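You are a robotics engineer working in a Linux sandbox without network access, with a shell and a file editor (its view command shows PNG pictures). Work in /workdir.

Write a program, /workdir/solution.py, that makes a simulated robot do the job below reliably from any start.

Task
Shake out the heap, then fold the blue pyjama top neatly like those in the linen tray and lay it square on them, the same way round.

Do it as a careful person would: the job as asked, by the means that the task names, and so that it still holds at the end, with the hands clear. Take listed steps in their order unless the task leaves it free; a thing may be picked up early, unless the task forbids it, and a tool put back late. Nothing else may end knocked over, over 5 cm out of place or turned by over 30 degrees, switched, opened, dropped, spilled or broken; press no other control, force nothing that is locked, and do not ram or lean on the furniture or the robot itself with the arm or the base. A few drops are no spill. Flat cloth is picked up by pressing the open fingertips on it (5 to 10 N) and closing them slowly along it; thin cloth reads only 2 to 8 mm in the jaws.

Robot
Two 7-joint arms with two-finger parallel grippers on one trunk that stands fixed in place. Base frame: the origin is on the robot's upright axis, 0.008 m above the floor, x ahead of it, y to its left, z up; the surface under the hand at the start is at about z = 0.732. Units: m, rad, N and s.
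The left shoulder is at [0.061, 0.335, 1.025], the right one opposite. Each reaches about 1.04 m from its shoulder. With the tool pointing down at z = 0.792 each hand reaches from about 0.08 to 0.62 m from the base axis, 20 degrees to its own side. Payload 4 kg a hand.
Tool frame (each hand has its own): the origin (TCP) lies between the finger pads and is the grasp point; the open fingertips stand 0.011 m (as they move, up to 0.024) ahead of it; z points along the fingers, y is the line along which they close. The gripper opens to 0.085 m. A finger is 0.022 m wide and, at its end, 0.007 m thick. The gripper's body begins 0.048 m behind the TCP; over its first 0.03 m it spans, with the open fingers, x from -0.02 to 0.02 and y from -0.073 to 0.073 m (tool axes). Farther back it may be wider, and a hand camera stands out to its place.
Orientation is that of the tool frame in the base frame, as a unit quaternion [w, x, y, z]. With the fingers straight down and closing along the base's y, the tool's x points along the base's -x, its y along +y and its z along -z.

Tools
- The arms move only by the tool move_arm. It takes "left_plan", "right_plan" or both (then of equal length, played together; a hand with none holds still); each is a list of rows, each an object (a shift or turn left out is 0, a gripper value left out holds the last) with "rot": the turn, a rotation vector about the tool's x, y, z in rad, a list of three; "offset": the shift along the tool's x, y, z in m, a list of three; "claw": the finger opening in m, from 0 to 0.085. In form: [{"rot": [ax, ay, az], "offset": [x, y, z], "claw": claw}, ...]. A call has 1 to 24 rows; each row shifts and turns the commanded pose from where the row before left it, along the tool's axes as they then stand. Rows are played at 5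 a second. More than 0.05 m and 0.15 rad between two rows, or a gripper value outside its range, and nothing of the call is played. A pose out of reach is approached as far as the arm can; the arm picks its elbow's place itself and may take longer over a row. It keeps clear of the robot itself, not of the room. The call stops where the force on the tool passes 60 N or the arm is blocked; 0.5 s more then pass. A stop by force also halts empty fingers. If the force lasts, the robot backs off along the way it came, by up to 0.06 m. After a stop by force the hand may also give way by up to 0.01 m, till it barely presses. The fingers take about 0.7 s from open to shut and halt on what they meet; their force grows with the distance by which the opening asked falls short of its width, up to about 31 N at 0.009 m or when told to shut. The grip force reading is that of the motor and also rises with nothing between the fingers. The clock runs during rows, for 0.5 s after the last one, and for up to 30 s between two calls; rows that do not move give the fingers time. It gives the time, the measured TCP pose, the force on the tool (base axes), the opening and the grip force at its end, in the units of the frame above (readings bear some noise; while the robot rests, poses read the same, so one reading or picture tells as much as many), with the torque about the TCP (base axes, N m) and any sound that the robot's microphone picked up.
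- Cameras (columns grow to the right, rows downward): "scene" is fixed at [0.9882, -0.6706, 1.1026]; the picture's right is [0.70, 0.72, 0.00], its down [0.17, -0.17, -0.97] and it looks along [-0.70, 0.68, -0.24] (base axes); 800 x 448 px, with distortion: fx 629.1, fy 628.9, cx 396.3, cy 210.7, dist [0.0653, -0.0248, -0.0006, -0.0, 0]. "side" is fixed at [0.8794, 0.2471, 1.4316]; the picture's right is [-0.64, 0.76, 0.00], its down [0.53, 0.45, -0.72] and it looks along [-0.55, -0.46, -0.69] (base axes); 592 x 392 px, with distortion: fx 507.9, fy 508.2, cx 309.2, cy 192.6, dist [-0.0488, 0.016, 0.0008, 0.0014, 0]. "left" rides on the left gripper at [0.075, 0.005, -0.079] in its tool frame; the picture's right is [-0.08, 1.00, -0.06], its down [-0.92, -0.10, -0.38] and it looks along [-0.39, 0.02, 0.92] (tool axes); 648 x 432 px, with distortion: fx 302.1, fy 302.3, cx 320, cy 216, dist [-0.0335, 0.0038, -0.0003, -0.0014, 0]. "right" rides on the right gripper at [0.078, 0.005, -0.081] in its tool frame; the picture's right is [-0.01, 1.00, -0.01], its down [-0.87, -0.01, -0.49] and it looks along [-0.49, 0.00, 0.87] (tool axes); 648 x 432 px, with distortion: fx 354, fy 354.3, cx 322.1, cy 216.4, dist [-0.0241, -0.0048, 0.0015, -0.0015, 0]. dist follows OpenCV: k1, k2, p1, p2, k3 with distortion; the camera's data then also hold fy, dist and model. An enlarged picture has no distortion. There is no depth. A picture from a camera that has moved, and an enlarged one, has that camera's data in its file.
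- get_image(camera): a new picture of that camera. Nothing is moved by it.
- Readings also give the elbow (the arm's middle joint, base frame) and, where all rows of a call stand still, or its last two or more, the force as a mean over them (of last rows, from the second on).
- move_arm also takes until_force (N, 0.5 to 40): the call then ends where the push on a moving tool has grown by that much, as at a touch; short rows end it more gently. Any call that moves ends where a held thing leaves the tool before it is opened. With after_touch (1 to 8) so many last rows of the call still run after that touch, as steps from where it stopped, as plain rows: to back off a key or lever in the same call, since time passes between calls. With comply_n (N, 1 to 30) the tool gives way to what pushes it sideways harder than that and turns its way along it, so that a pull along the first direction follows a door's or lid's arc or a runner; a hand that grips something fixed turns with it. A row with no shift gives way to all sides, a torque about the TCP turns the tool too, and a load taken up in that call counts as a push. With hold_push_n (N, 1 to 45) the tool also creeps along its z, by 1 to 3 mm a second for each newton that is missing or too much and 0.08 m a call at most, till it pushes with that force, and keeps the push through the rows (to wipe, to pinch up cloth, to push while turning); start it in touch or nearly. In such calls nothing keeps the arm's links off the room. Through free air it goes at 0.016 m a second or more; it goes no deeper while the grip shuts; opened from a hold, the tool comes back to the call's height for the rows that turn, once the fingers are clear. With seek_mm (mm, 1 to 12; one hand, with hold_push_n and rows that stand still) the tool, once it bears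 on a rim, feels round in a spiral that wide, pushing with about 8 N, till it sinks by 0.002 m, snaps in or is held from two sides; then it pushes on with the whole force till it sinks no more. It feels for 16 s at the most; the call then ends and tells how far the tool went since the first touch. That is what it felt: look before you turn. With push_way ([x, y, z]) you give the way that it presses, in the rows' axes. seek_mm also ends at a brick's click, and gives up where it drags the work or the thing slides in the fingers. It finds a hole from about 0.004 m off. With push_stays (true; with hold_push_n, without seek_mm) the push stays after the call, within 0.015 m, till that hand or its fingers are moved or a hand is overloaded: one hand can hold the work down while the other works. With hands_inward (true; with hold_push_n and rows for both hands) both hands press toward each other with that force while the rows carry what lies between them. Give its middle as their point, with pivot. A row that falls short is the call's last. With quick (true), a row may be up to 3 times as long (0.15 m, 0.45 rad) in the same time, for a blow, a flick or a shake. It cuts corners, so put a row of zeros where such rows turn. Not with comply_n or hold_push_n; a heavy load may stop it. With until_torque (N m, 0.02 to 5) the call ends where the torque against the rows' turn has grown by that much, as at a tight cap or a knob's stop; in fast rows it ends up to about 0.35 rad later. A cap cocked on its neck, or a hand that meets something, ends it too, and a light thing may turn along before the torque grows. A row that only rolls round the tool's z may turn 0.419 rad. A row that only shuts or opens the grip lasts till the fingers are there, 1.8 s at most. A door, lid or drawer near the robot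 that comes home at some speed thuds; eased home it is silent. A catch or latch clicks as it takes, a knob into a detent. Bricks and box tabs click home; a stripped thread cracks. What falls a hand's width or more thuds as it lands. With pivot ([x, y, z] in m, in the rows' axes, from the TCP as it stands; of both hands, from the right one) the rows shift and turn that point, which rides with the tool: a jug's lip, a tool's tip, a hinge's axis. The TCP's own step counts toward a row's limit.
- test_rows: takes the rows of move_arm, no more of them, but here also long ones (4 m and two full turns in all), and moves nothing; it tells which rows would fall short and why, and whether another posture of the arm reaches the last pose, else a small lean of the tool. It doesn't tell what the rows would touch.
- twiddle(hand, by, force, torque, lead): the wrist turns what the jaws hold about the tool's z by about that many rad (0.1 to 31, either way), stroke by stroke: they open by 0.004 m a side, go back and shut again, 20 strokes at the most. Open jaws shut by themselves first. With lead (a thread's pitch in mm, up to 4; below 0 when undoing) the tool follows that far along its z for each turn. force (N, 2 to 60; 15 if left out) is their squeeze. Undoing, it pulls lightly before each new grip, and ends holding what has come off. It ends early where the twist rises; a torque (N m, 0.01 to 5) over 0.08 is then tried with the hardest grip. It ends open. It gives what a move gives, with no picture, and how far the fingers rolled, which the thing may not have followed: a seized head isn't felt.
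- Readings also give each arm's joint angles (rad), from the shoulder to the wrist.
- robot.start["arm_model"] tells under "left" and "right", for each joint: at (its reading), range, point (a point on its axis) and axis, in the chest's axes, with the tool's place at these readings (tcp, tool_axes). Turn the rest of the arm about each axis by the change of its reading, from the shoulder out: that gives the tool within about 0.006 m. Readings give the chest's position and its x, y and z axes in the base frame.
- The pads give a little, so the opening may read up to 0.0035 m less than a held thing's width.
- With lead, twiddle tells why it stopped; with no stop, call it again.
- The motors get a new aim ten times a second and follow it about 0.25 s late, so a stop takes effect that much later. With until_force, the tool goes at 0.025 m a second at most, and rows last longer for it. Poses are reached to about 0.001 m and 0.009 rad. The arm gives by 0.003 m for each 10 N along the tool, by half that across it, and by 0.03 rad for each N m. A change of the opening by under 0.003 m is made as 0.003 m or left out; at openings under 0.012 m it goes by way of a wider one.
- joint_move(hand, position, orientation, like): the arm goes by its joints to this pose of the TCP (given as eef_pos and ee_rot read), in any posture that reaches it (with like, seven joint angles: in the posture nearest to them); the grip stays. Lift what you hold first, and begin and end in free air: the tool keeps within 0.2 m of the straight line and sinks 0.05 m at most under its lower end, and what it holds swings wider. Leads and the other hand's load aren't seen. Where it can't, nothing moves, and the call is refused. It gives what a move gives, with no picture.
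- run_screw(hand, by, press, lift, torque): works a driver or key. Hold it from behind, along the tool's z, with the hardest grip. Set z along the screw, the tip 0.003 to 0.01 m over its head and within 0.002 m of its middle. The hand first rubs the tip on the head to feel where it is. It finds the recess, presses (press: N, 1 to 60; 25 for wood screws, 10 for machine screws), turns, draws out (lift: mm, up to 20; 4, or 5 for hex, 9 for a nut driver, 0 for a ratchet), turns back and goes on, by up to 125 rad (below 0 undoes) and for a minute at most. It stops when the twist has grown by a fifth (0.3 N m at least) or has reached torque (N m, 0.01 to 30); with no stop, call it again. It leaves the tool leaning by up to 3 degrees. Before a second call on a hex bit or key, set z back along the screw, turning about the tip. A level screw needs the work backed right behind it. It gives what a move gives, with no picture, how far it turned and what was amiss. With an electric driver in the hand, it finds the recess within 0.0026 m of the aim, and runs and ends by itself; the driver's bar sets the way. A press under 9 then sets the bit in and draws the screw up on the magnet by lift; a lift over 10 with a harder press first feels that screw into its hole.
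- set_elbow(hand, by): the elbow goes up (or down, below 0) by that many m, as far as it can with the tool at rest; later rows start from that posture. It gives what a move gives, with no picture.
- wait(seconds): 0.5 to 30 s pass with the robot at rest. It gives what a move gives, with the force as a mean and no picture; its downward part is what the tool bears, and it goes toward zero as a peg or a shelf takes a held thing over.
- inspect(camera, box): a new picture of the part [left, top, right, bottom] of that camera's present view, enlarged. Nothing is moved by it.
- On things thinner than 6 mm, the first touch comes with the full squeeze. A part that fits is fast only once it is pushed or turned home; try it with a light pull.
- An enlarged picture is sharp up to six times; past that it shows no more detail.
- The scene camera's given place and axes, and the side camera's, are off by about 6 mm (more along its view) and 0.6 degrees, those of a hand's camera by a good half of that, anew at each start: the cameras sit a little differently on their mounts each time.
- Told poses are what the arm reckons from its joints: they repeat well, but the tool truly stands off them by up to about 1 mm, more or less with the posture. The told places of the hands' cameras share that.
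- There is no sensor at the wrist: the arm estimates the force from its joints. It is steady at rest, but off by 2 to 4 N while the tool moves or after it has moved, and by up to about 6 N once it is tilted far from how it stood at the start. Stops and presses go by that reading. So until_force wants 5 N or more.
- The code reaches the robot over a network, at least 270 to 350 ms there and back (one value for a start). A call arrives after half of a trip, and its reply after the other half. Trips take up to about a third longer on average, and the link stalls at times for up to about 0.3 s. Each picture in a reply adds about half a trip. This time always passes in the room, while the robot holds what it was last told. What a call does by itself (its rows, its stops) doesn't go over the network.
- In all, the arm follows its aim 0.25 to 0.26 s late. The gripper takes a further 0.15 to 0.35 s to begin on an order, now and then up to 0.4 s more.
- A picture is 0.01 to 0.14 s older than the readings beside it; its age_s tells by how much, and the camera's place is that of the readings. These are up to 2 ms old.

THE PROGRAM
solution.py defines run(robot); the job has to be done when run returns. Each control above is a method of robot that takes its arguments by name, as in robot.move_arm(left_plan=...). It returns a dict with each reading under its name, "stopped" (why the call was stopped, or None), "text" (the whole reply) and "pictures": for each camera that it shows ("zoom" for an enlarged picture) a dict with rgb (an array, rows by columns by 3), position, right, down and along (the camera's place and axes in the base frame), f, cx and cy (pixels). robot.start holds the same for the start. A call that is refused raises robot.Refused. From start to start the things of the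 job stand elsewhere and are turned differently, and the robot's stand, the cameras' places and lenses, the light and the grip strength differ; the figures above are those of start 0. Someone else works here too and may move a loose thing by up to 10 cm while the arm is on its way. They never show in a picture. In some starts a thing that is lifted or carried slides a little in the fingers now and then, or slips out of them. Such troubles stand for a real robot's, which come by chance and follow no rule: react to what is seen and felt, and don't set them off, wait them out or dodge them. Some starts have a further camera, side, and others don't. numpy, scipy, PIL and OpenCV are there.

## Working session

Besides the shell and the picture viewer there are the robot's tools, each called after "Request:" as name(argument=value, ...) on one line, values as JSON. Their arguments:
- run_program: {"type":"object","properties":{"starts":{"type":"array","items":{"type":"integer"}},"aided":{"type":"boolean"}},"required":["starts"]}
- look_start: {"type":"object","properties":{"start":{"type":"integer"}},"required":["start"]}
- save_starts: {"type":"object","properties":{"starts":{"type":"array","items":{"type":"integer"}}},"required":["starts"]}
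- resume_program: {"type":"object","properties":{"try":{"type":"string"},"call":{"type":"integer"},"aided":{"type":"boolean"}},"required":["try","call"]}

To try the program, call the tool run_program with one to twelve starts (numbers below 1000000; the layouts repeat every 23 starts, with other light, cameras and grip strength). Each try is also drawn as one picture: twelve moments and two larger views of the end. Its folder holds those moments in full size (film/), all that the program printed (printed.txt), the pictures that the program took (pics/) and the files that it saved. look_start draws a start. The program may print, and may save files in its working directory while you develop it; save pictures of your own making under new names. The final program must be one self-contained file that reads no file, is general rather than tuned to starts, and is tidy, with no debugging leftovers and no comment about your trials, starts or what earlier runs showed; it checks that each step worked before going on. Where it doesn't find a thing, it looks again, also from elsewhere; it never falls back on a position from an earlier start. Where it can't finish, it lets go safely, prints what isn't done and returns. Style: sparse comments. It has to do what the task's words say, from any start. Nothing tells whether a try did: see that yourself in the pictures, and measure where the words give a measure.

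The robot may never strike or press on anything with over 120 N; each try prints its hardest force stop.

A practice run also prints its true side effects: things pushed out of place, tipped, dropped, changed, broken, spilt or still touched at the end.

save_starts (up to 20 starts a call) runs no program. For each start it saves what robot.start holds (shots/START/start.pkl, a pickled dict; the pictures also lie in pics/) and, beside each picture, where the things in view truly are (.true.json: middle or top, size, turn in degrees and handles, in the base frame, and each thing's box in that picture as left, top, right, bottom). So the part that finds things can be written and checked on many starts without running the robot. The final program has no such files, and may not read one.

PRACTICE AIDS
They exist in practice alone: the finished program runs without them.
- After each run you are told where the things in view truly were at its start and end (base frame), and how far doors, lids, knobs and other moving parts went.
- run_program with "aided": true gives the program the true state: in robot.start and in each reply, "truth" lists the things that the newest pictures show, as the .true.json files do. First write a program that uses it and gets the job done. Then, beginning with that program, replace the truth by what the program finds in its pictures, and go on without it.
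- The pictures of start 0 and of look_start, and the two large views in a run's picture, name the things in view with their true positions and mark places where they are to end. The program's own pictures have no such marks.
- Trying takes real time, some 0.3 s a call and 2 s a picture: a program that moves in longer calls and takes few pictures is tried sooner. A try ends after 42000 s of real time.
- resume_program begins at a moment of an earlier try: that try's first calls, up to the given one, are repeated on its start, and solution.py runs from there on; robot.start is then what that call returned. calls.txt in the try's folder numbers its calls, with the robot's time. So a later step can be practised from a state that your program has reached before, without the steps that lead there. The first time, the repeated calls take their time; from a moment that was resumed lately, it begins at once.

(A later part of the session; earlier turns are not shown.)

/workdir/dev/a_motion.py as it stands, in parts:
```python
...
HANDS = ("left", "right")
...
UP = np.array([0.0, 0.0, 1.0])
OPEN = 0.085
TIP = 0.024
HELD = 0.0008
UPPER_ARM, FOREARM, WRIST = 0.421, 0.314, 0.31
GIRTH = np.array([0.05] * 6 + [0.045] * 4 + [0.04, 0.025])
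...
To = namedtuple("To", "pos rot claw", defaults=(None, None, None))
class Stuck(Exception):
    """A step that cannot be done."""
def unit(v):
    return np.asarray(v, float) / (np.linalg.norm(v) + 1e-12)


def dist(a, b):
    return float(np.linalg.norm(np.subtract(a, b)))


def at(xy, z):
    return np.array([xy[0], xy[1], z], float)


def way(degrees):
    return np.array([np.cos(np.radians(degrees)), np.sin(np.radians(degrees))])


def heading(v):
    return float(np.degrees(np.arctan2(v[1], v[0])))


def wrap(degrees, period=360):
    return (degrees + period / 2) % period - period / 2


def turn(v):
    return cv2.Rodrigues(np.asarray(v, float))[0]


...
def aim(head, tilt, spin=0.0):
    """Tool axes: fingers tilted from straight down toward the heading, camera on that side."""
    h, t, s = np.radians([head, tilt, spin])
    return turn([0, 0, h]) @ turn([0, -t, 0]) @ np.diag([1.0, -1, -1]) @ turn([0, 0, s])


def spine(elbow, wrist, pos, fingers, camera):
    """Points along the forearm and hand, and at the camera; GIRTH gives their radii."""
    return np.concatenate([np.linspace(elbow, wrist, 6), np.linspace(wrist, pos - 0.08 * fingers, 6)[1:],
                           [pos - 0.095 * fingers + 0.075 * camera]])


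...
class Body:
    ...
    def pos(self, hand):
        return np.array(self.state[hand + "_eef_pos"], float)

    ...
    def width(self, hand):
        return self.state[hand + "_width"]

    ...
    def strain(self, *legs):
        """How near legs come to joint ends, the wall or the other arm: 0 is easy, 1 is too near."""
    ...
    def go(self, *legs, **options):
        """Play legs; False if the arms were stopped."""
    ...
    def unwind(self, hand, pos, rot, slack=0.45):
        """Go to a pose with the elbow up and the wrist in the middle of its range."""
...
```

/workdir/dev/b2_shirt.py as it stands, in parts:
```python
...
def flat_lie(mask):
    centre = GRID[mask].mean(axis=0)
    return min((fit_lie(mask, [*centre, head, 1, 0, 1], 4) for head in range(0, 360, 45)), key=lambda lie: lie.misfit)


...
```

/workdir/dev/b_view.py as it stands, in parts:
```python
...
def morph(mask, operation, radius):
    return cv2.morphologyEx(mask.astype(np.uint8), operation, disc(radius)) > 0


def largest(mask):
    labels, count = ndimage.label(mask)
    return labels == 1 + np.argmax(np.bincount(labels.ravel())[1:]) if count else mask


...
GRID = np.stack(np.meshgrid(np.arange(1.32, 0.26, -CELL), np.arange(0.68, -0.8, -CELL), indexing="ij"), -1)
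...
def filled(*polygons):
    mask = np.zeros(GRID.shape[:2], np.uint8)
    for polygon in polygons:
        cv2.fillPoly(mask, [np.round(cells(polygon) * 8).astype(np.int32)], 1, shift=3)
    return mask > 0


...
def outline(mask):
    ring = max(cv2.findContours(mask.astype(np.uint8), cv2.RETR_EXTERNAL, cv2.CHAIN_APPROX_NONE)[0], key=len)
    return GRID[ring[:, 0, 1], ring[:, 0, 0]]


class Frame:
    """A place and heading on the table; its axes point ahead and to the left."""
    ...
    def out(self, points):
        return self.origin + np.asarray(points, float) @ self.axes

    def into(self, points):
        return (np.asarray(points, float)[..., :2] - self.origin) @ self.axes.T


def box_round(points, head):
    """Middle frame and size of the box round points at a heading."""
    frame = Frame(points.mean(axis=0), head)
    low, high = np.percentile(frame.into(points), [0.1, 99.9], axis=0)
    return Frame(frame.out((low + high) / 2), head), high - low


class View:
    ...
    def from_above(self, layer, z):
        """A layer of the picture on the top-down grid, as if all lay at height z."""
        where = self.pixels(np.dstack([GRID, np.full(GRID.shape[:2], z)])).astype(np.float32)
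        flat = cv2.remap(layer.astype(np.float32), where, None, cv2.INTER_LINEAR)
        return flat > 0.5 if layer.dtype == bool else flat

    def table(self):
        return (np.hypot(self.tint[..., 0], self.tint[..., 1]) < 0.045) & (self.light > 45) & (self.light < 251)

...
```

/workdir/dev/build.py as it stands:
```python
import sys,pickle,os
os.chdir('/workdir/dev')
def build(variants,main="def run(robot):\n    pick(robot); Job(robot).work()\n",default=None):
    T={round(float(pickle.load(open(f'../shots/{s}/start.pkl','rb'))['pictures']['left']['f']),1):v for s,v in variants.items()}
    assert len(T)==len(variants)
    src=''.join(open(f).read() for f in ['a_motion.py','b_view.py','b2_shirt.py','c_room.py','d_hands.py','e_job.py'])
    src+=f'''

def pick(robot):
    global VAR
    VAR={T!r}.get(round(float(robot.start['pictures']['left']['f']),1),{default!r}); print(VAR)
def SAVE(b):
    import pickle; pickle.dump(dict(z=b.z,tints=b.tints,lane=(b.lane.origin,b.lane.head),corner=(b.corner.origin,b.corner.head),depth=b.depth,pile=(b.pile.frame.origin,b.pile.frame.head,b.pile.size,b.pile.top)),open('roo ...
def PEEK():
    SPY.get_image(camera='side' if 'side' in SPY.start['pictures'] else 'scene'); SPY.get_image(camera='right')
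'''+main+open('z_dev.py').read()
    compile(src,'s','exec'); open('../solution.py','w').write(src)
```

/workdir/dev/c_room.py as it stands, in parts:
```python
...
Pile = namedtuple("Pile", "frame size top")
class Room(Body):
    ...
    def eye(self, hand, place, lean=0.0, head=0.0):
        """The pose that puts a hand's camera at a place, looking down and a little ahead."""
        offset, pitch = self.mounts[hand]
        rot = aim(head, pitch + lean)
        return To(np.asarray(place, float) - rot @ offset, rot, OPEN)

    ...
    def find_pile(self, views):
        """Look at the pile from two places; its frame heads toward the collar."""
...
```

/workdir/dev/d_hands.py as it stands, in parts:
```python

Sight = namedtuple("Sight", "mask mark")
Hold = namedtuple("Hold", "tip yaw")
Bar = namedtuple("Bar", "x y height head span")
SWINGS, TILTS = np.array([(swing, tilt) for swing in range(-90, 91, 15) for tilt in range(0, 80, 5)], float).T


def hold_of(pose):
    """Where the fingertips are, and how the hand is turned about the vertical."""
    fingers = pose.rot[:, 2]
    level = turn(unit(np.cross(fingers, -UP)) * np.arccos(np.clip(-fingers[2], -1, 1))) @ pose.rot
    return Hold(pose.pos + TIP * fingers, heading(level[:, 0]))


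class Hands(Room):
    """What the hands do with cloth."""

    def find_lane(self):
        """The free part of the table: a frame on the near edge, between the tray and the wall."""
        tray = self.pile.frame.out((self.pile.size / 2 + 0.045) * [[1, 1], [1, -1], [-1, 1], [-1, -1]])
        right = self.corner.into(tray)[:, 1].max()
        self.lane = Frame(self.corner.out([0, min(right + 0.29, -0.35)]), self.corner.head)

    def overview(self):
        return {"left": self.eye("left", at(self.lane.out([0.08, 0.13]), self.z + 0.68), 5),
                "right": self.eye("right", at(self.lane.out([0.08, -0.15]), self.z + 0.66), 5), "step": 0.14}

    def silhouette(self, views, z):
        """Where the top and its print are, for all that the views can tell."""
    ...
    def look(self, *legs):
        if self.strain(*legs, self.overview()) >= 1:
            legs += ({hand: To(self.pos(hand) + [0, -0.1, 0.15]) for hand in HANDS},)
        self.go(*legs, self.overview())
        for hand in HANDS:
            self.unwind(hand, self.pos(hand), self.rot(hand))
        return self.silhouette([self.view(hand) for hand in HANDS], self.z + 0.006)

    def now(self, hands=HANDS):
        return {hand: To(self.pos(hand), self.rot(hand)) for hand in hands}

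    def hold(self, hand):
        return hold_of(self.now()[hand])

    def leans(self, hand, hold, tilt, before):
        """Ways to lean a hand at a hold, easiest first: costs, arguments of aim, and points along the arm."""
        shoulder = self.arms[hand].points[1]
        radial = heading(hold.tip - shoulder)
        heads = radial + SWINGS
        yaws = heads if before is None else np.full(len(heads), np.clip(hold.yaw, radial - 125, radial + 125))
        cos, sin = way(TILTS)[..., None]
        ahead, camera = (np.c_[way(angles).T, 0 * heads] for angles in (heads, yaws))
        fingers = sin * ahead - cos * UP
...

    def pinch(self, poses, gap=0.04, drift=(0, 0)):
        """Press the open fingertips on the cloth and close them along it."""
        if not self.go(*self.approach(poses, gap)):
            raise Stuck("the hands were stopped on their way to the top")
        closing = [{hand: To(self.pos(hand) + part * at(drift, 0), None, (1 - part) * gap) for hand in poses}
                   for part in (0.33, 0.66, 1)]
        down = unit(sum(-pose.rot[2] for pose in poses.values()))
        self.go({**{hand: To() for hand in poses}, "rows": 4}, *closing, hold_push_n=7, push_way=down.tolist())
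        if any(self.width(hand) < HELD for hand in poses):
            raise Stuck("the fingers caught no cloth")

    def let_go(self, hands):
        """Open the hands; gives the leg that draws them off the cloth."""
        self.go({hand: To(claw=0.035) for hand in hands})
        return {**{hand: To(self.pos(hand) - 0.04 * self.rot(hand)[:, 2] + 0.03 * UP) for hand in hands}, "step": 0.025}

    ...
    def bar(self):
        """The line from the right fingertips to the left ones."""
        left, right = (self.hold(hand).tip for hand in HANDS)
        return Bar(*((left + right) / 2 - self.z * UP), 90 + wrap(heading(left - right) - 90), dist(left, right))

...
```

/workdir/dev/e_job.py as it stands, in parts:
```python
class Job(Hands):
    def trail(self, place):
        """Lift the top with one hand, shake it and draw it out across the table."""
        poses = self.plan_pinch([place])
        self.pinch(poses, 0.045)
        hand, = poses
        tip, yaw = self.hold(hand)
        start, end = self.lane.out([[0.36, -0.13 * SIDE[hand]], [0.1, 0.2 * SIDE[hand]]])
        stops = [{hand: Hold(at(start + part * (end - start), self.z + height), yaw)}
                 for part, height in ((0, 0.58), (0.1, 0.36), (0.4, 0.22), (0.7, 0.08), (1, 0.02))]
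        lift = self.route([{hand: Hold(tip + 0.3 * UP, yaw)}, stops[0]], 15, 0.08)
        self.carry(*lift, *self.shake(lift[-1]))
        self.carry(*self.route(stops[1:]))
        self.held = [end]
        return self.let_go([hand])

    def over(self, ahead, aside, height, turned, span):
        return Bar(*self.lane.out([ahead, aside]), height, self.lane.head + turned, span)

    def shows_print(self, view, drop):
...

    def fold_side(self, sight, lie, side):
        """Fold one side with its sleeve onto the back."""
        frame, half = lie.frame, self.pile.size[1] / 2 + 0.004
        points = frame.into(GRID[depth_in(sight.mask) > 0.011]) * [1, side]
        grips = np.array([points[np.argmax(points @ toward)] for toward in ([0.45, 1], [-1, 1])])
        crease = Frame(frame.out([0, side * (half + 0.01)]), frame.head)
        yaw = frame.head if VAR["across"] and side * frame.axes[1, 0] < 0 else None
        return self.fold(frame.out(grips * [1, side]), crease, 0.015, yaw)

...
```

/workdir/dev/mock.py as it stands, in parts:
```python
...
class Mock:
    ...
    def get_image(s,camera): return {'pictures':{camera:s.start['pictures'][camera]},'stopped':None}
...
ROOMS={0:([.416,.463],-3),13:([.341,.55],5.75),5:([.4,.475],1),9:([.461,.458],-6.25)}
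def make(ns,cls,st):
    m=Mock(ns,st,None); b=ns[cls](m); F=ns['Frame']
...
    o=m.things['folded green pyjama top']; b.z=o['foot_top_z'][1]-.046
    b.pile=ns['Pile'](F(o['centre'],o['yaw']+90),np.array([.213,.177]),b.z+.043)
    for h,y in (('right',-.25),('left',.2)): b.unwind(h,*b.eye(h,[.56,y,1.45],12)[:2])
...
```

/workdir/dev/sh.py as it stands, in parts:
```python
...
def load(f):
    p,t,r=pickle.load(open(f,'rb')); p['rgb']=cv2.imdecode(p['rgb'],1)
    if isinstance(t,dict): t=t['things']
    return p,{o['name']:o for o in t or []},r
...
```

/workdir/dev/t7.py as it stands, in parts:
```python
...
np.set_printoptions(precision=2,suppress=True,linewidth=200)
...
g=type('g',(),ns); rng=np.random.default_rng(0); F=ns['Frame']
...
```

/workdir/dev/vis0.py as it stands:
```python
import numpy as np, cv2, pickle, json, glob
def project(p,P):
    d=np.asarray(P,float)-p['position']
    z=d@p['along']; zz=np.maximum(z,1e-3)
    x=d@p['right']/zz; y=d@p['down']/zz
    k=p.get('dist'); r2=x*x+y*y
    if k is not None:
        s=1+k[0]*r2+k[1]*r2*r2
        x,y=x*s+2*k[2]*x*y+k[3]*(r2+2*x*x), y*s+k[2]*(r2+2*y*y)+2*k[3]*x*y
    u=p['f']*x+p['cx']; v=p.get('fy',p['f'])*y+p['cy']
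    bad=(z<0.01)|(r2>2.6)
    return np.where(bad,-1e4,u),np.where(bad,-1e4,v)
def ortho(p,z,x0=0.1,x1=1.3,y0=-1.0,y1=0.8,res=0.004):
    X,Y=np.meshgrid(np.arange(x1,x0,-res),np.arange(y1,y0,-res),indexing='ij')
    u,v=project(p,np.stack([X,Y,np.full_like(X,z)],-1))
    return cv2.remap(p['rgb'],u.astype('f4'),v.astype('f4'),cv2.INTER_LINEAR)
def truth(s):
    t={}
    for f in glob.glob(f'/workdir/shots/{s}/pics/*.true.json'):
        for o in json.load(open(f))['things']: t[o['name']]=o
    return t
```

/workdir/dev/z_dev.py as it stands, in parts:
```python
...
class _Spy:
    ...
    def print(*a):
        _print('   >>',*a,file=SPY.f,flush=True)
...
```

View /workdir/view/a.jpg

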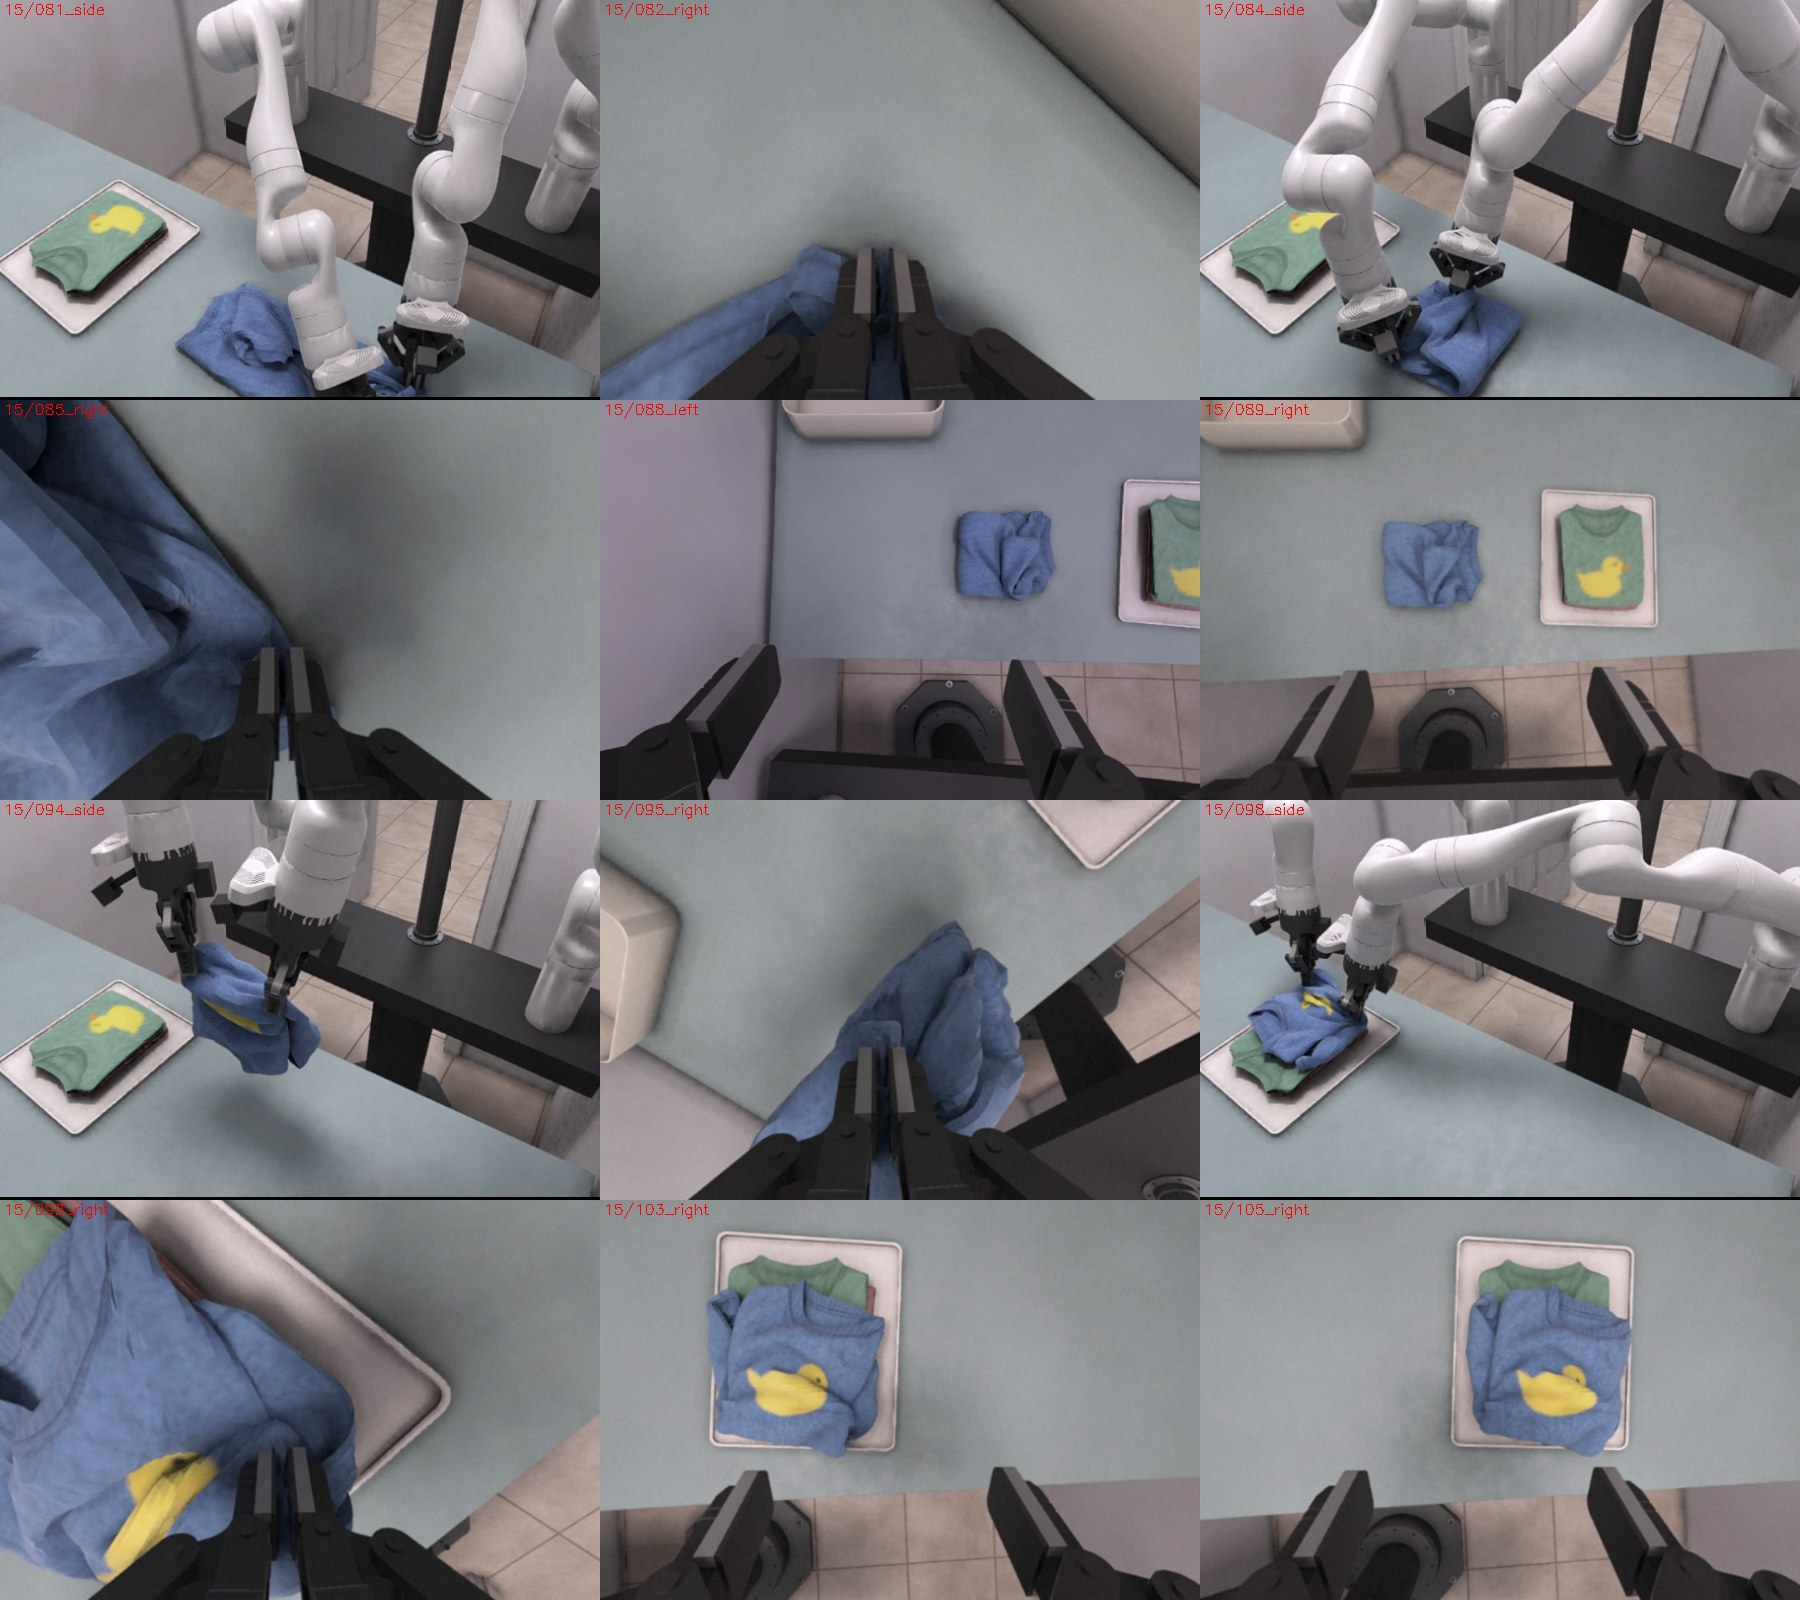

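```bash
cd /workdir/dev && mkdir -p old/v9 && cp *.py old/v9/ && cat mock.py t7.py && python3 - <<'E'
import re
s=open('d_hands.py').read()
head=s[:s.index('Sight = ')]
new='''Sight = namedtuple("Sight", "mask mark")
Hold = namedtuple("Hold", "tip rot")
Bar = namedtuple("Bar", "x y height head span roll", defaults=(0,))
SWINGS, TILTS = np.array(list(itertools.product(range(-180, 180, 15), range(0, 80, 5))), float).T


def hold_of(pose):
    return Hold(pose.pos + TIP * pose.rot[:, 2], pose.rot)


def yaw_of(rot):
    """How a hand would be turned about the vertical if it were set upright."""
    upright = turn(unit(np.cross(rot[:, 2], -UP)) * np.arccos(np.clip(-rot[2, 2], -1, 1))) @ rot
    return heading(upright[:, 0])


def aims(heads, tilts, yaws):
    """Many tool orientations: turned to a yaw, then tilted toward a heading."""
    return Rotation.from_euler("ZYZ", np.c_[heads, -tilts, yaws - heads], degrees=True).as_matrix() * [1, -1, -1]


'''
body=s[s.index('class Hands'):s.index('    def leans')]
rest='''    def radial(self, hand, place):
        return heading(place[:2] - self.arms[hand].points[1, :2])

    def leans(self, hand, tip, rots, wishes):
        """The easiest of some orientations, with fingers near the wished ways: costs, orientations, arm points."""
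        shoulder, fingers, camera = self.arms[hand].points[1], rots[..., 2], rots[..., 0]
        wrist = tip - (WRIST + TIP) * fingers
        span = np.linalg.norm(wrist - shoulder, axis=1)[:, None]
        along = (wrist - shoulder) / span
        upward = (UP - along * along[:, 2:]) / np.sqrt(1 - along[:, 2:] ** 2)
        level = np.clip((UPPER_ARM ** 2 + span ** 2 - FOREARM ** 2) / (2 * UPPER_ARM * span), -1, 1)
        elbow = shoulder + UPPER_ARM * (level * along + np.sqrt(1 - level ** 2) * upward)
        spines = spine(elbow, wrist, tip - TIP * fingers, fingers, camera).swapaxes(0, 1)
        forearm, hinge = (wrist - elbow) / FOREARM, np.cross(upward, along)
        straight, bent, skewed = ((fingers * axis).sum(axis=1) for axis in (forearm, np.cross(hinge, forearm), hinge))
        wall = (self.wall_gap(spines) - GIRTH).min(axis=1)
        excess = [(span[:, 0] - 0.695) / 0.01, (0.3 - span[:, 0]) / 0.02, (-0.15 - straight) / 0.1,
                  (0.6 * np.abs(skewed) - bent) / 0.25, (0.06 - wall) / 0.03, (tip[2] + 0.06 - spines[:, -1, 2]) / 0.01]
        cost = (np.maximum(excess, 0) ** 2).sum(axis=0) + sum(((fingers - wish) ** 2).sum(axis=1) for wish in wishes)
        order = np.argsort(cost)[:130]
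        return cost[order], rots[order], spines[order]

    def poses(self, choices):
        """The easiest poses, clear of each other, for {hand: (tip, orientations, wishes)}."""
        costs, rots, spines = zip(*(self.leans(hand, *choice) for hand, choice in choices.items()))
        best = [0]
        if len(choices) == 2:
            gaps = spatial.distance.cdist(*(points.reshape(-1, 3) for points in spines))
            gaps = gaps.reshape(spines[0].shape[:2] + spines[1].shape[:2]) - np.add.outer(GIRTH, GIRTH)[:, None]
            total = np.add.outer(*costs) + (np.maximum(0.06 - gaps.min(axis=(1, 3)), 0) / 0.025) ** 2
            best = np.unravel_index(total.argmin(), total.shape)
        return {hand: To(choices[hand][0] - TIP * rot[i, :, 2], rot[i]) for hand, rot, i in zip(choices, rots, best)}

    def route(self, stops, tilt=None, step=0.048, start=None):
        """Legs through stops, each {hand: Hold}; the hands lean as they must, or toward a tilt if one is given."""
        legs = [start or self.now()]
        for holds in stops:
            choices = {}
            for hand, (tip, rot) in holds.items():
                radial, fingers = self.radial(hand, tip), rot[:, 2]
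                rots = aims(np.r_[heading(fingers), radial + SWINGS], np.r_[np.degrees(np.arccos(min(-fingers[2], 1))), TILTS],
                            radial + np.clip(wrap(yaw_of(rot) - radial), -135, 135))
                choices[hand] = tip, rots, [fingers] * 3 if tilt is None else [aim(radial, tilt)[:, 2], legs[-1][hand].rot[:, 2]]
            legs.append({**self.poses(choices), "step": step})
        return legs[1:]

    def carry(self, *legs, **options):
        """Play legs with cloth in the hands that they name."""
        done = self.go(*legs, **options)
        if any(self.width(hand) < HELD for hand in HANDS if hand in legs[0]):
            raise Stuck("the top slipped from the fingers")
        if not done and not options:
            raise Stuck("the arms were stopped")

    def approach(self, poses, gap):
        rest = {"left": self.corner.out([0.1, -0.17]), "right": [0.5, -0.38]}
        legs = {hand: To(at(rest[hand], self.z + 0.5), aim(0, 30), OPEN) for hand in HANDS}
        legs.update({hand: To(pose.pos + 0.07 * UP, pose.rot, gap) for hand, pose in poses.items()})
        return {**legs, "step": 0.14}, {**poses, "step": 0.025}

    def plan_pinch(self, places, ridge=None, height=0.014, then=lambda poses: []):
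        """The easiest way to bring level jaws to one or two places, closing across a ridge if one is given."""
        plans = []
        for order in itertools.permutations(HANDS, len(places)):
            choices = {}
            for hand, place in sorted(zip(order, places)):
                radial = self.radial(hand, place)
                swings = range(-90, 91, 15) if ridge is None else wrap(ridge - radial + np.array([0, 180]))
                swings, tilts = np.array([(s, t) for s in sorted(swings, key=abs) for t in range(-23, 70, 5)
                                          if abs(s) < 125 and (t > 0 or ridge is not None)]).T
                choices[hand] = at(place, self.z + height), aims(radial + swings, tilts, radial + swings), [aim(radial, 8)[:, 2]]
            poses = self.poses(choices)
            reach = sum(dist(pose.pos, self.arms[hand].points[1]) ** 2 for hand, pose in poses.items())
            if self.strain(*self.approach(poses, 0)) < 1:
                plans.append((max(self.strain(*self.approach(poses, 0), *then(poses)), 0.5) + 2 * reach, poses))
        if not plans:
            raise Stuck(f"the way to the top is barred by {self.tightest}")
        return min(plans, key=lambda plan: plan[0])[1]

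'''+s[s.index('    def pinch'):s.index('    def bar')]+'''    def bar(self, head, poses):
        """The line between the fingertips of both hands, facing about a heading."""
        left, right = (hold_of(poses[hand]).tip for hand in HANDS)
        return Bar(*((left + right) / 2 - self.z * UP), head + wrap(heading(left - right) - 90 - head, 180), dist(left, right))

    def sweep(self, bars, tilt=None, step=0.048, start=None):
        """Legs that take both hands from the first bar through the others; roll points the fingers the way it faces."""
        start, first, stops = start or self.now(), bars[0], []
        sides = {hand: np.sign((hold_of(start[hand]).tip[:2] - first[:2]) @ way(first.head + 90)) for hand in HANDS}
        for a, b in zip(bars, bars[1:]):
            count = int(max(dist(a[:3], b[:3]) / 0.14, abs(a.head - b.head) / 31)) + 1
            for x, y, height, head, span, roll in np.linspace(a, b, count + 1)[1:]:
                along = at(way(head + 90), 0)
                twist = turn(along * np.radians(first.roll - roll)) @ turn(UP * np.radians(head - first.head))
                stops.append({hand: Hold([x, y, self.z + height] + sides[hand] * span / 2 * along, twist @ start[hand].rot)
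                              for hand in HANDS})
        return self.route(stops, tilt, step, start)
'''
open('d_hands.py','w').write(head+new+body+rest)
E
```

```text
"""Kinematic stand-in for the robot: renders a flat scene; catches code errors and reach problems."""
import numpy as np, cv2, pickle, sys
from scipy.spatial.transform import Rotation
import vis0
class Mock:
    class Refused(Exception): pass
    def __init__(s,ns,start,corner):
        s.ns=ns; s.start=pickle.load(open(f'/workdir/shots/{start}/start.pkl','rb')); s.things=vis0.truth(start)
        s.arms={h:ns['Arm'](s.start,h) for h in ns['HANDS']}; s.q={h:np.array(s.start[h+'_joint angles']) for h in s.arms}
        s.w={h:0.085 for h in s.arms}; s.t=0; s.start['stopped']=None
    def state(s,stopped=None):
        r={'stopped':stopped,'time':s.t,'text':''}
        for h,a in s.arms.items():
            p,R,P,_=a.forward(s.q[h])
            r.update({h+'_eef_pos':p,h+'_ee_rot':np.roll(Rotation.from_matrix(R).as_quat(),1),h+'_width':max(s.w[h],.003),h+'_joint angles':s.q[h],h+'_contact_force':[0,0,0],h+'_elbow':P[3]})
        return r
    def joint_move(s,hand,position,orientation,like):
        s.q[hand]=np.array(like); return s.state()
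    def get_image(s,camera): return {'pictures':{camera:s.start['pictures'][camera]},'stopped':None}
    def move_arm(s,**k):
        for h,a in s.arms.items():
            p,R,_,_=a.forward(s.q[h]); plan=k.get(h+'_plan',[]); assert len(plan)<=24
            for row in plan:
                m=3 if k.get('quick') else 1
                assert np.linalg.norm(row['offset'])<=.05*m and np.linalg.norm(row['rot'])<=.15*m,row
                p=p+R@row['offset'];R=R@s.ns['turn'](row['rot']); s.q[h],e=a.solve(s.q[h],p,R); s.w[h]=row.get('claw',s.w[h])
        s.t+=0.9+0.2*max(len(k.get(h+'_plan',[])) for h in s.arms)
        return s.state()
ROOMS={0:([.416,.463],-3),13:([.341,.55],5.75),5:([.4,.475],1),9:([.461,.458],-6.25)}
def make(ns,cls,st):
    m=Mock(ns,st,None); b=ns[cls](m); F=ns['Frame']
    b.corner=F(*ROOMS[st]); b.depth=.8; b.wall_gap=lambda p:-b.corner.into(p)[...,1]
    o=m.things['folded green pyjama top']; b.z=o['foot_top_z'][1]-.046
    b.pile=ns['Pile'](F(o['centre'],o['yaw']+90),np.array([.213,.177]),b.z+.043)
    for h,y in (('right',-.25),('left',.2)): b.unwind(h,*b.eye(h,[.56,y,1.45],12)[:2])
    b.find_lane(); b.go(b.overview()); return b
from mock import *
import time,traceback,collections
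np.set_printoptions(precision=2,suppress=True,linewidth=200)
ns={}; exec(compile(''.join(open(f).read() for f in ['a_motion.py','b_view.py','b2_shirt.py','c_room.py','d_hands.py','e_job.py']),'sol','exec'),ns); ns['PEEK']=ns['print']=lambda *a:0
g=type('g',(),ns); rng=np.random.default_rng(0); F=ns['Frame']
def attempt(name,st,f):
    b=make(ns,'Job',st); t=time.time(); t0=b.robot.t
    if len(sys.argv)>2:
        pin=b.pinch
        def p2(poses,*a):
            print(name,st,{h:(p.pos[:2],round(g.heading(p.rot[:,0])),round(np.degrees(np.arccos(-p.rot[2,2])))) for h,p in poses.items()}); pin(poses,*a)
        b.pinch=p2
    try:
        leg=f(b); b.go(leg,b.overview() if not name.startswith('stack') else {"left": b.approach({}, 0)[0]["left"], "right": g.To(leg["right"].pos + 0.1 * g.UP), "step": 0.12}); ok[name.split()[0]].append((time.time()-t,b.robot.t-t0))
    except ns['Stuck'] as e:
        print(name,st,e,[(f.name,f.lineno) for f in traceback.extract_tb(sys.exc_info()[2])][2:-1],b.joints('left'),b.joints('right'))
ok=collections.defaultdict(list); which=sys.argv[1]
def rect(fr,a,c): return g.Sight(g.filled(fr.out(np.array([[1,1],[1,-1],[-1,-1],[-1,1]])*[a/2,c/2])),None)
for st in ROOMS:
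    lane=make(ns,'Job',st).lane
    for i in range(8):
        ns['VAR']=dict(gap=.035,across=i//2%2,packet_gap=.04,edge=0,hands=1+i//2%2); sgn=1 if i%2 else -1
        fr=F(lane.out([.26+rng.normal()*.01,rng.normal()*.015]),lane.head+90*sgn+rng.normal()*5)
        lie=g.Lie([*fr.origin,fr.head,1,0,1]); s=g.Sight(g.filled(fr.out(g.PATTERN)),None)
        if 's' in which:
            for side in (1,-1): attempt(f'side {i} {side}',st,lambda b:b.fold_side(s,lie,side))
        if 'h' in which: attempt(f'hem {i}',st,lambda b:b.fold_hem(rect(fr,.415,.185),fr.head))
        if 'p' in which: attempt(f'stack {i}',st,lambda b:b.stack(rect(F(fr.out([.1,0]),fr.head),.21,.185),fr.head))
        c=lane.out([rng.uniform(.2,.3),rng.uniform(-.1,.1)]); d=g.way(rng.uniform(0,180))
        def spread(b,span,pair):
            carry=b.carry; b.carry=lambda *l,**o: None if o else carry(*l); b.shows_print=lambda *a:bool(i%2)
            return b.spread([c+d*span/2,c-d*span/2],pair)
        if 'f' in which: attempt(f'final {i} {lane.into(c)} {d}',st,lambda b:spread(b,.28,g.HEM))
        if 'o' in which: attempt(f'open {i} {lane.into(c)} {d}',st,lambda b:spread(b,.44,None))
        if 't' in which: attempt(f'trail {i} {lane.into(c+.2*d*sgn)}',st,lambda b:b.trail(c+.2*d*sgn))
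for k,v in ok.items(): print(k,len(v),np.mean(v,0))
```

```bash
cd /workdir/dev && python3 - <<'E'
s=open('e_job.py').read()
s=s[:s.index('    def fold_side')]
s=s.replace('''        tip, yaw = self.hold(hand)
''','''        tip, rot = self.hold(hand)
''').replace('self.z + height), yaw)}','self.z + height), rot)}').replace('0.3 * UP, yaw)}','0.3 * UP, rot)}').replace('self.route(stops[1:]))','self.route(stops[1:], 10))')
s=s.replace('''    def over(self, ahead, aside, height, turned, span):
        return Bar(*self.lane.out([ahead, aside]), height, self.lane.head + turned, span)
''','''    def over(self, ahead, aside, height, turned, span, roll=0):
        return Bar(*self.lane.out([ahead, aside]), height, self.lane.head + turned, span, roll)
''')
s+='''    def close_look(self, place, z, *legs):
        """The top as the right hand's camera sees it from above a place."""
        self.go(*legs, {"left": self.approach({}, 0)[0]["left"], "right": self.eye("right", at(place - [0.06, 0], self.z + 0.55)), "step": 0.14})
        for hand in HANDS:
            self.unwind(hand, self.pos(hand), self.rot(hand))
        return self.silhouette([self.view("right")], z)

    def measure(self, mask, head):
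        """Frame and size of the tightest box round a silhouette, near a heading."""
        ring = outline(mask)
        return min((box_round(ring, h) for h in head + np.arange(-20, 20, 0.5)), key=lambda box: box[1][1] + 0.3 * box[1][0])

    def take_crease(self, mask, crease, insets, gap, height, drift=0):
        """Pinch both ends of a crease, a frame that faces the part which is to stay on top."""
        points = crease.into(GRID[mask])
        along = points[np.abs(points[:, 0]) < 0.005, 1]
        places = crease.out([[0, along.min() + insets[0]], [0, along.max() - insets[1]]])
        self.pinch(self.plan_pinch(places, crease.head + 90, height), gap, drift * gap / 2 * crease.axes[0])
        PEEK()
        return self.bar(wrap(crease.head), self.now())

    def peel(self, bar, path, stretch):
        return [Bar(*(bar[:2] + ahead * way(bar.head)), height, bar.head, bar.span + stretch, roll) for ahead, height, roll in path]

    def tuck_left(self, sight, frame):
        crease = Frame(frame.out([0, VAR["half"]]), frame.head - 90)
        bar = self.take_crease(sight.mask, crease, VAR["insets"], VAR["gap"], 0.014)
        span, roll = bar.span + VAR["stretch"], VAR["roll"]
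        self.carry(*self.sweep([bar, *self.peel(bar, [(0.03, 0.13, 0), (0.13, 0.27, 0), (0.27, 0.36, 0)], VAR["stretch"])]))
        bars = [self.over(0.24, 0.13 - ahead, height, -90, span, roll) for ahead, height, roll in ((0.35, 0.36, 10), (0.04, 0.05, roll), (0, 0.02, roll))]
        PEEK()
        self.carry(*self.sweep([self.bar(bar.head, self.now()), *bars], step=0.03))
        PEEK()
        return self.let_go(HANDS)

    def tuck_right(self, sight):
        ring = self.lane.into(outline(sight.mask))
        edge = ring[(ring[:, 1] > ring[:, 1].max() - 0.05) & (np.abs(ring[:, 0] - ring[:, 0].mean()) < 0.15)]
        slope, level = np.polyfit(edge[:, 0] - 0.24, edge[:, 1], 1)
        frame = Frame(self.lane.out([0.24, level]), self.lane.head + heading([1, slope]))
        print("edge", level, heading([1, slope]))
        crease = Frame(frame.out([0, -VAR["width"]]), frame.head + 90)
        bar = self.take_crease(sight.mask, crease, VAR["insets"][::-1], VAR["gap"], 0.014, 1)
        roll = VAR["roll"]
        up = self.peel(bar, [(0.015, 0.07, 0), (0.055, 0.125, 0), (0.11, 0.155, 0)], VAR["stretch"])
        self.carry(*self.sweep([bar, *up], step=0.03))
        PEEK()
        self.carry(*self.sweep([up[-1], *self.peel(bar, [(0.015, 0.05, roll), (0, 0.022, roll)], VAR["stretch"])], step=0.025))
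        PEEK()
        return self.let_go(HANDS)

    def find_tray(self):
        pile = self.pile.frame
        self.go({"right": self.eye("right", at(pile.origin - [0.06, 0], self.z + 0.55)), "step": 0.14})
        view = self.view("right")
        mask = view.from_above(~view.table(), self.z + 0.01) & (self.corner.into(GRID)[..., 0] > 0.008)
        mask &= (np.abs(pile.into(GRID)) < self.pile.size / 2 + 0.075).all(axis=2)
        return self.measure(largest(morph(ndimage.binary_fill_holes(mask), cv2.MORPH_OPEN, 8)), pile.head)

    def push_tray(self, tray, size, shift):
        """Push the tray sideways along the table with two fingertips."""
        normal = tray.axes[1] * np.sign(tray.axes[1] @ shift)
        touch = tray.origin - unit(shift) * size[1] / 2 / (normal @ unit(shift)) - 0.011 * normal
        rot, z = aim(min(tray.head - 90, tray.head + 90, key=lambda h: abs(wrap(h))), 0), self.z + 0.014
        start = at(touch - 0.02 * unit(shift), z)
        self.go({"right": To(start + 0.13 * UP, rot, OPEN), "step": 0.14}, {"right": To(start), "step": 0.03})
        self.go({"right": To(at(touch + shift, z)), "step": 0.015})
        self.go({"right": To(start + at(shift, 0.01))}, {"right": To(start + at(shift, 0.13))})
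        self.pile = self.pile._replace(frame=Frame(self.pile.frame.origin + shift, self.pile.frame.head))

    def stack(self, sight):
        """Lift the strip by its middle, so that it folds in half, and lay it on the pile."""
        frame, size = self.measure(sight.mask, self.lane.head)
        print("strip", size, frame.head)
        pile = self.pile
        crease = Frame(frame.out([size[0] / 2 - VAR["length"], 0]), frame.head)
        bar = self.take_crease(sight.mask, crease, [VAR["edge"]] * 2, VAR["packet_gap"], 0.022)
        top, roll = pile.top - self.z, VAR["packet_roll"]
        end = Bar(*pile.frame.out([VAR["near"] - pile.size[0] / 2, 0]), 0, wrap(pile.frame.head), bar.span)
        up = self.peel(bar, [(0, 0.22, 0), (0, 0.3, 0)], VAR["packet_stretch"])
        down = self.peel(end, [(0.21, top + 0.24, 25), (0.2, top + 0.2, 30), (0.03, top + 0.04, roll), (0, top + 0.022, roll)], VAR["packet_stretch"])
        self.carry(*self.sweep([bar, *up], step=0.03))
        PEEK()
        self.carry(*self.sweep([up[-1], down[0]], step=0.03))
        PEEK()
        self.carry(*self.sweep(down, step=0.02))
        PEEK()
        return self.let_go(HANDS)

    def fold(self, sight, lie):
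        middle = self.lane.out([0.24, 0])
        sight = self.close_look(middle, self.z + 0.008, self.tuck_left(sight, lie.frame))
        sight = self.close_look(middle, self.z + 0.008, self.tuck_right(sight))
        self.close_look(self.pile.frame.origin, self.pile.top + 0.01, self.stack(sight))
        PEEK()
'''
open('e_job.py','w').write(s)
b=open('build.py').read()
b+='''
def resume(run,var,body):
    R=pickle.load(open(f'../runs/{run}/room.pkl','rb'))
    main=f"""
from numpy import array,float32
def revive(robot):
    R={R!r}
    b=Job(robot); b.z=R['z']; b.tints=R['tints']; b.lane=Frame(*R['lane']); b.corner=Frame(*R['corner']); b.depth=R['depth']
    b.wall_gap=lambda p:-b.corner.into(p)[...,1]; p=R['pile']; b.pile=Pile(Frame(p[0],p[1]),p[2],p[3]); b.held=[]; SAVE(b)
    return b
def run(robot):
    global VAR
    VAR={var!r}; print(VAR); b=revive(robot)
"""+''.join('    '+l+'\\n' for l in body.strip('\\n').split('\\n'))
    build({},main)
'''
b=b.replace("SPY.get_image(camera='side' if 'side' in SPY.start['pictures'] else 'scene'); SPY.get_image(camera='right')","""try: SPY.get_image(camera='side')
    except Exception: SPY.get_image(camera='right')
    SPY.get_image(camera='scene')""")
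open('build.py','w').write(b)
E
cat > x1.py <<'E'
from build import *
V=dict(half=0.093,width=0.183,insets=(0.03,0.025),gap=0.032,stretch=0.008,roll=45,length=0.215,edge=0.025,packet_gap=0.04,packet_roll=50,near=0.02,packet_stretch=0.008)
BODY='''
bar=b.bar(0,b.now()); span=bar.span+0.025
b.carry(*b.sweep([bar]+[b.over(a,0,h,0,span,r) for a,h,r in ((0.46,0.45,20),(0.44,0.33,25),(0.17,0.07,40),(0.05,0.02,45))]))
sight=b.look(b.let_go(HANDS))
lie=flat_lie(sight.mask); print(lie.misfit,lie.scale)
middle = b.lane.out([0.24, 0])
sight = b.close_look(middle, b.z + 0.008, b.tuck_left(sight, lie.frame))
sight = b.close_look(middle, b.z + 0.008, b.tuck_right(sight))
tray,size=b.find_tray(); print('tray',tray.origin,tray.head,size)
b.push_tray(tray,size,b.lane.axes[1]*(-0.27-b.lane.into(tray.origin)[1]))
b.find_pile([]); SAVE(b)
b.close_look(b.pile.frame.origin, b.pile.top + 0.01, b.stack(sight)); PEEK()
'''
if __name__=='__main__': resume('009_start10',V,BODY)
E
python3 x1.py
cat > t8.py <<'E'
from mock import *
from x1 import V
import time,traceback,collections
np.set_printoptions(precision=2,suppress=True,linewidth=200)
ns={}; exec(compile(''.join(open(f).read() for f in ['a_motion.py','b_view.py','b2_shirt.py','c_room.py','d_hands.py','e_job.py']),'sol','exec'),ns); ns['VAR']=V
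g=type('g',(),ns); F=ns['Frame']
def peek():
    print('  ',{h:(b.hold(h).tip,'yaw',round(g.yaw_of(b.rot(h))),b.rot(h)[:,2]) for h in g.HANDS})
ns['PEEK']=peek
R=pickle.load(open('../runs/009_start10/room.pkl','rb')); ROOMS[10]=R['corner']
def rect(fr,a,c): return g.Sight(g.filled(fr.out(np.array([[1,1],[1,-1],[-1,-1],[-1,1]])*[a/2,c/2])),None)
for st in [10]:
    b=make(ns,'Job',st); lane=b.lane; print(lane.origin,lane.head)
    b.silhouette=lambda *a:None; b.view=lambda h:None
    fr=F(lane.out([.25,0]),lane.head); m=lane.out([.24,0])
    b.close_look(m,0,b.tuck_left(g.Sight(g.filled(fr.out(g.PATTERN)),None),fr))
    b.close_look(m,0,b.tuck_right(rect(F(lane.out([.24,.02]),lane.head),.41,.25)))
    b.push_tray(b.pile.frame,[.3,.26],b.lane.axes[1]*(-0.27-b.lane.into(b.pile.frame.origin)[1]))
    b.close_look(b.pile.frame.origin,0)
    b.close_look(b.pile.frame.origin,0,b.stack(rect(F(lane.out([.24,.05]),lane.head),.415,.185)))
E
python3 t8.py | sed 's/array//g'
```

```text
Traceback (most recent call last):
  File "/workdir/dev/t8.py", line 13, in <module>
    b=make(ns,'Job',st); lane=b.lane; print(lane.origin,lane.head)
  File "/workdir/dev/mock.py", line 33, in make
    o=m.things['folded green pyjama top']; b.z=o['foot_top_z'][1]-.046
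      ~~~~~~~~^^^^^^^^^^^^^^^^^^^^^^^^^^^
KeyError: 'folded green pyjama top'
```

```bash
cd /workdir/dev && python3 - <<'E'
s=open('mock.py').read()
s=s[:s.index('ROOMS=')]+'''ROOMS=list(range(8,20))
def make(ns,cls,st):
    m=Mock(ns,st,None); b=ns[cls](m); F=ns['Frame']; R=pickle.load(open(f'/workdir/runs/009_start{st}/room.pkl','rb'))
    b.corner=F(*R['corner']); b.depth=.8; b.wall_gap=lambda p:-b.corner.into(p)[...,1]
    p=R['pile']; b.z=R['z']; b.pile=ns['Pile'](F(p[0],p[1]),p[2],p[3])
    for h,y in (('right',-.25),('left',.2)): b.unwind(h,*b.eye(h,[.56,y,1.45],12)[:2])
    b.find_lane(); b.go(b.overview()); return b
'''
open('mock.py','w').write(s)
E
sed -i '/ROOMS\[10\]/d' t8.py; python3 t8.py | sed 's/array//g'; python3 - <<'E'
import pickle,numpy as np
np.set_printoptions(precision=3,suppress=True)
for s in range(8,20):
    R=pickle.load(open(f'/workdir/runs/009_start{s}/room.pkl','rb')); print(s,R['lane'],R['corner'][0],R['pile'][0],round(R['pile'][1]),R['pile'][2])
E
```

```text
[ 0.39 -0.  ] 4.0
   {'left': (([0.79, 0.12, 0.76]), 'yaw', 4, ([ 0.29,  0.02, -0.96])), 'right': (([0.45, 0.1 , 0.76]), 'yaw', 4, ([ 0.21,  0.01, -0.98]))}
   {'left': (([ 0.82, -0.15,  1.11]), 'yaw', 4, ([ 0.78, -0.25, -0.57])), 'right': (([ 0.47, -0.17,  1.11]), 'yaw', 4, ([ 0.24,  0.1 , -0.97]))}
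BARRED the wall 6
BARRED the wall 1
8 (array([0.406, 0.069]), np.float64(-3.5)) [0.43 0.46] [ 0.562 -0.382] -10 [0.213 0.177]
9 (array([0.412, 0.012]), np.float64(-6.25)) [0.461 0.459] [ 0.579 -0.489] 23 [0.213 0.176]
10 (array([ 0.387, -0.001]), np.float64(4.0)) [0.352 0.501] [ 0.694 -0.409] 6 [0.212 0.176]
11 (array([0.403, 0.044]), np.float64(-3.5)) [0.428 0.448] [ 0.577 -0.432] 15 [0.213 0.176]
12 (array([0.393, 0.01 ]), np.float64(-2.0)) [0.409 0.464] [ 0.624 -0.473] -26 [0.213 0.177]
13 (array([0.388, 0.081]), np.float64(5.75)) [0.34  0.549] [ 0.702 -0.357] -14 [0.213 0.177]
14 (array([0.439, 0.11 ]), np.float64(-5.0)) [0.473 0.5  ] [ 0.624 -0.376] -26 [0.21  0.176]
15 (array([0.387, 0.056]), np.float64(3.25)) [0.363 0.481] [ 0.634 -0.363] -1 [0.212 0.176]
16 (array([0.408, 0.082]), np.float64(0.75)) [0.403 0.494] [ 0.665 -0.346] -2 [0.214 0.176]
17 (array([ 0.404, -0.032]), np.float64(-6.0)) [0.457 0.474] [ 0.64  -0.482] -6 [0.211 0.175]
18 (array([0.391, 0.04 ]), np.float64(-3.5)) [0.417 0.455] [ 0.628 -0.44 ] -22 [0.212 0.177]
19 (array([0.39 , 0.002]), np.float64(0.5)) [0.386 0.467] [ 0.658 -0.453] -14 [0.212 0.177]Traceback (most recent call last):
  File "/workdir/dev/t8.py", line 15, in <module>
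    b.close_look(m,0,b.tuck_left(g.Sight(g.filled(fr.out(g.PATTERN)),None),fr))
                     ~~~~~~~~~~~^^^^^^^^^^^^^^^^^^^^^^^^^^^^^^^^^^^^^^^^^^^^^^
  File "sol", line 973, in tuck_left
  File "sol", line 758, in carry
  File "sol", line 184, in go
  File "sol", line 184, in <genexpr>
  File "sol", line 188, in go
Stuck: a move is barred by the wall
```

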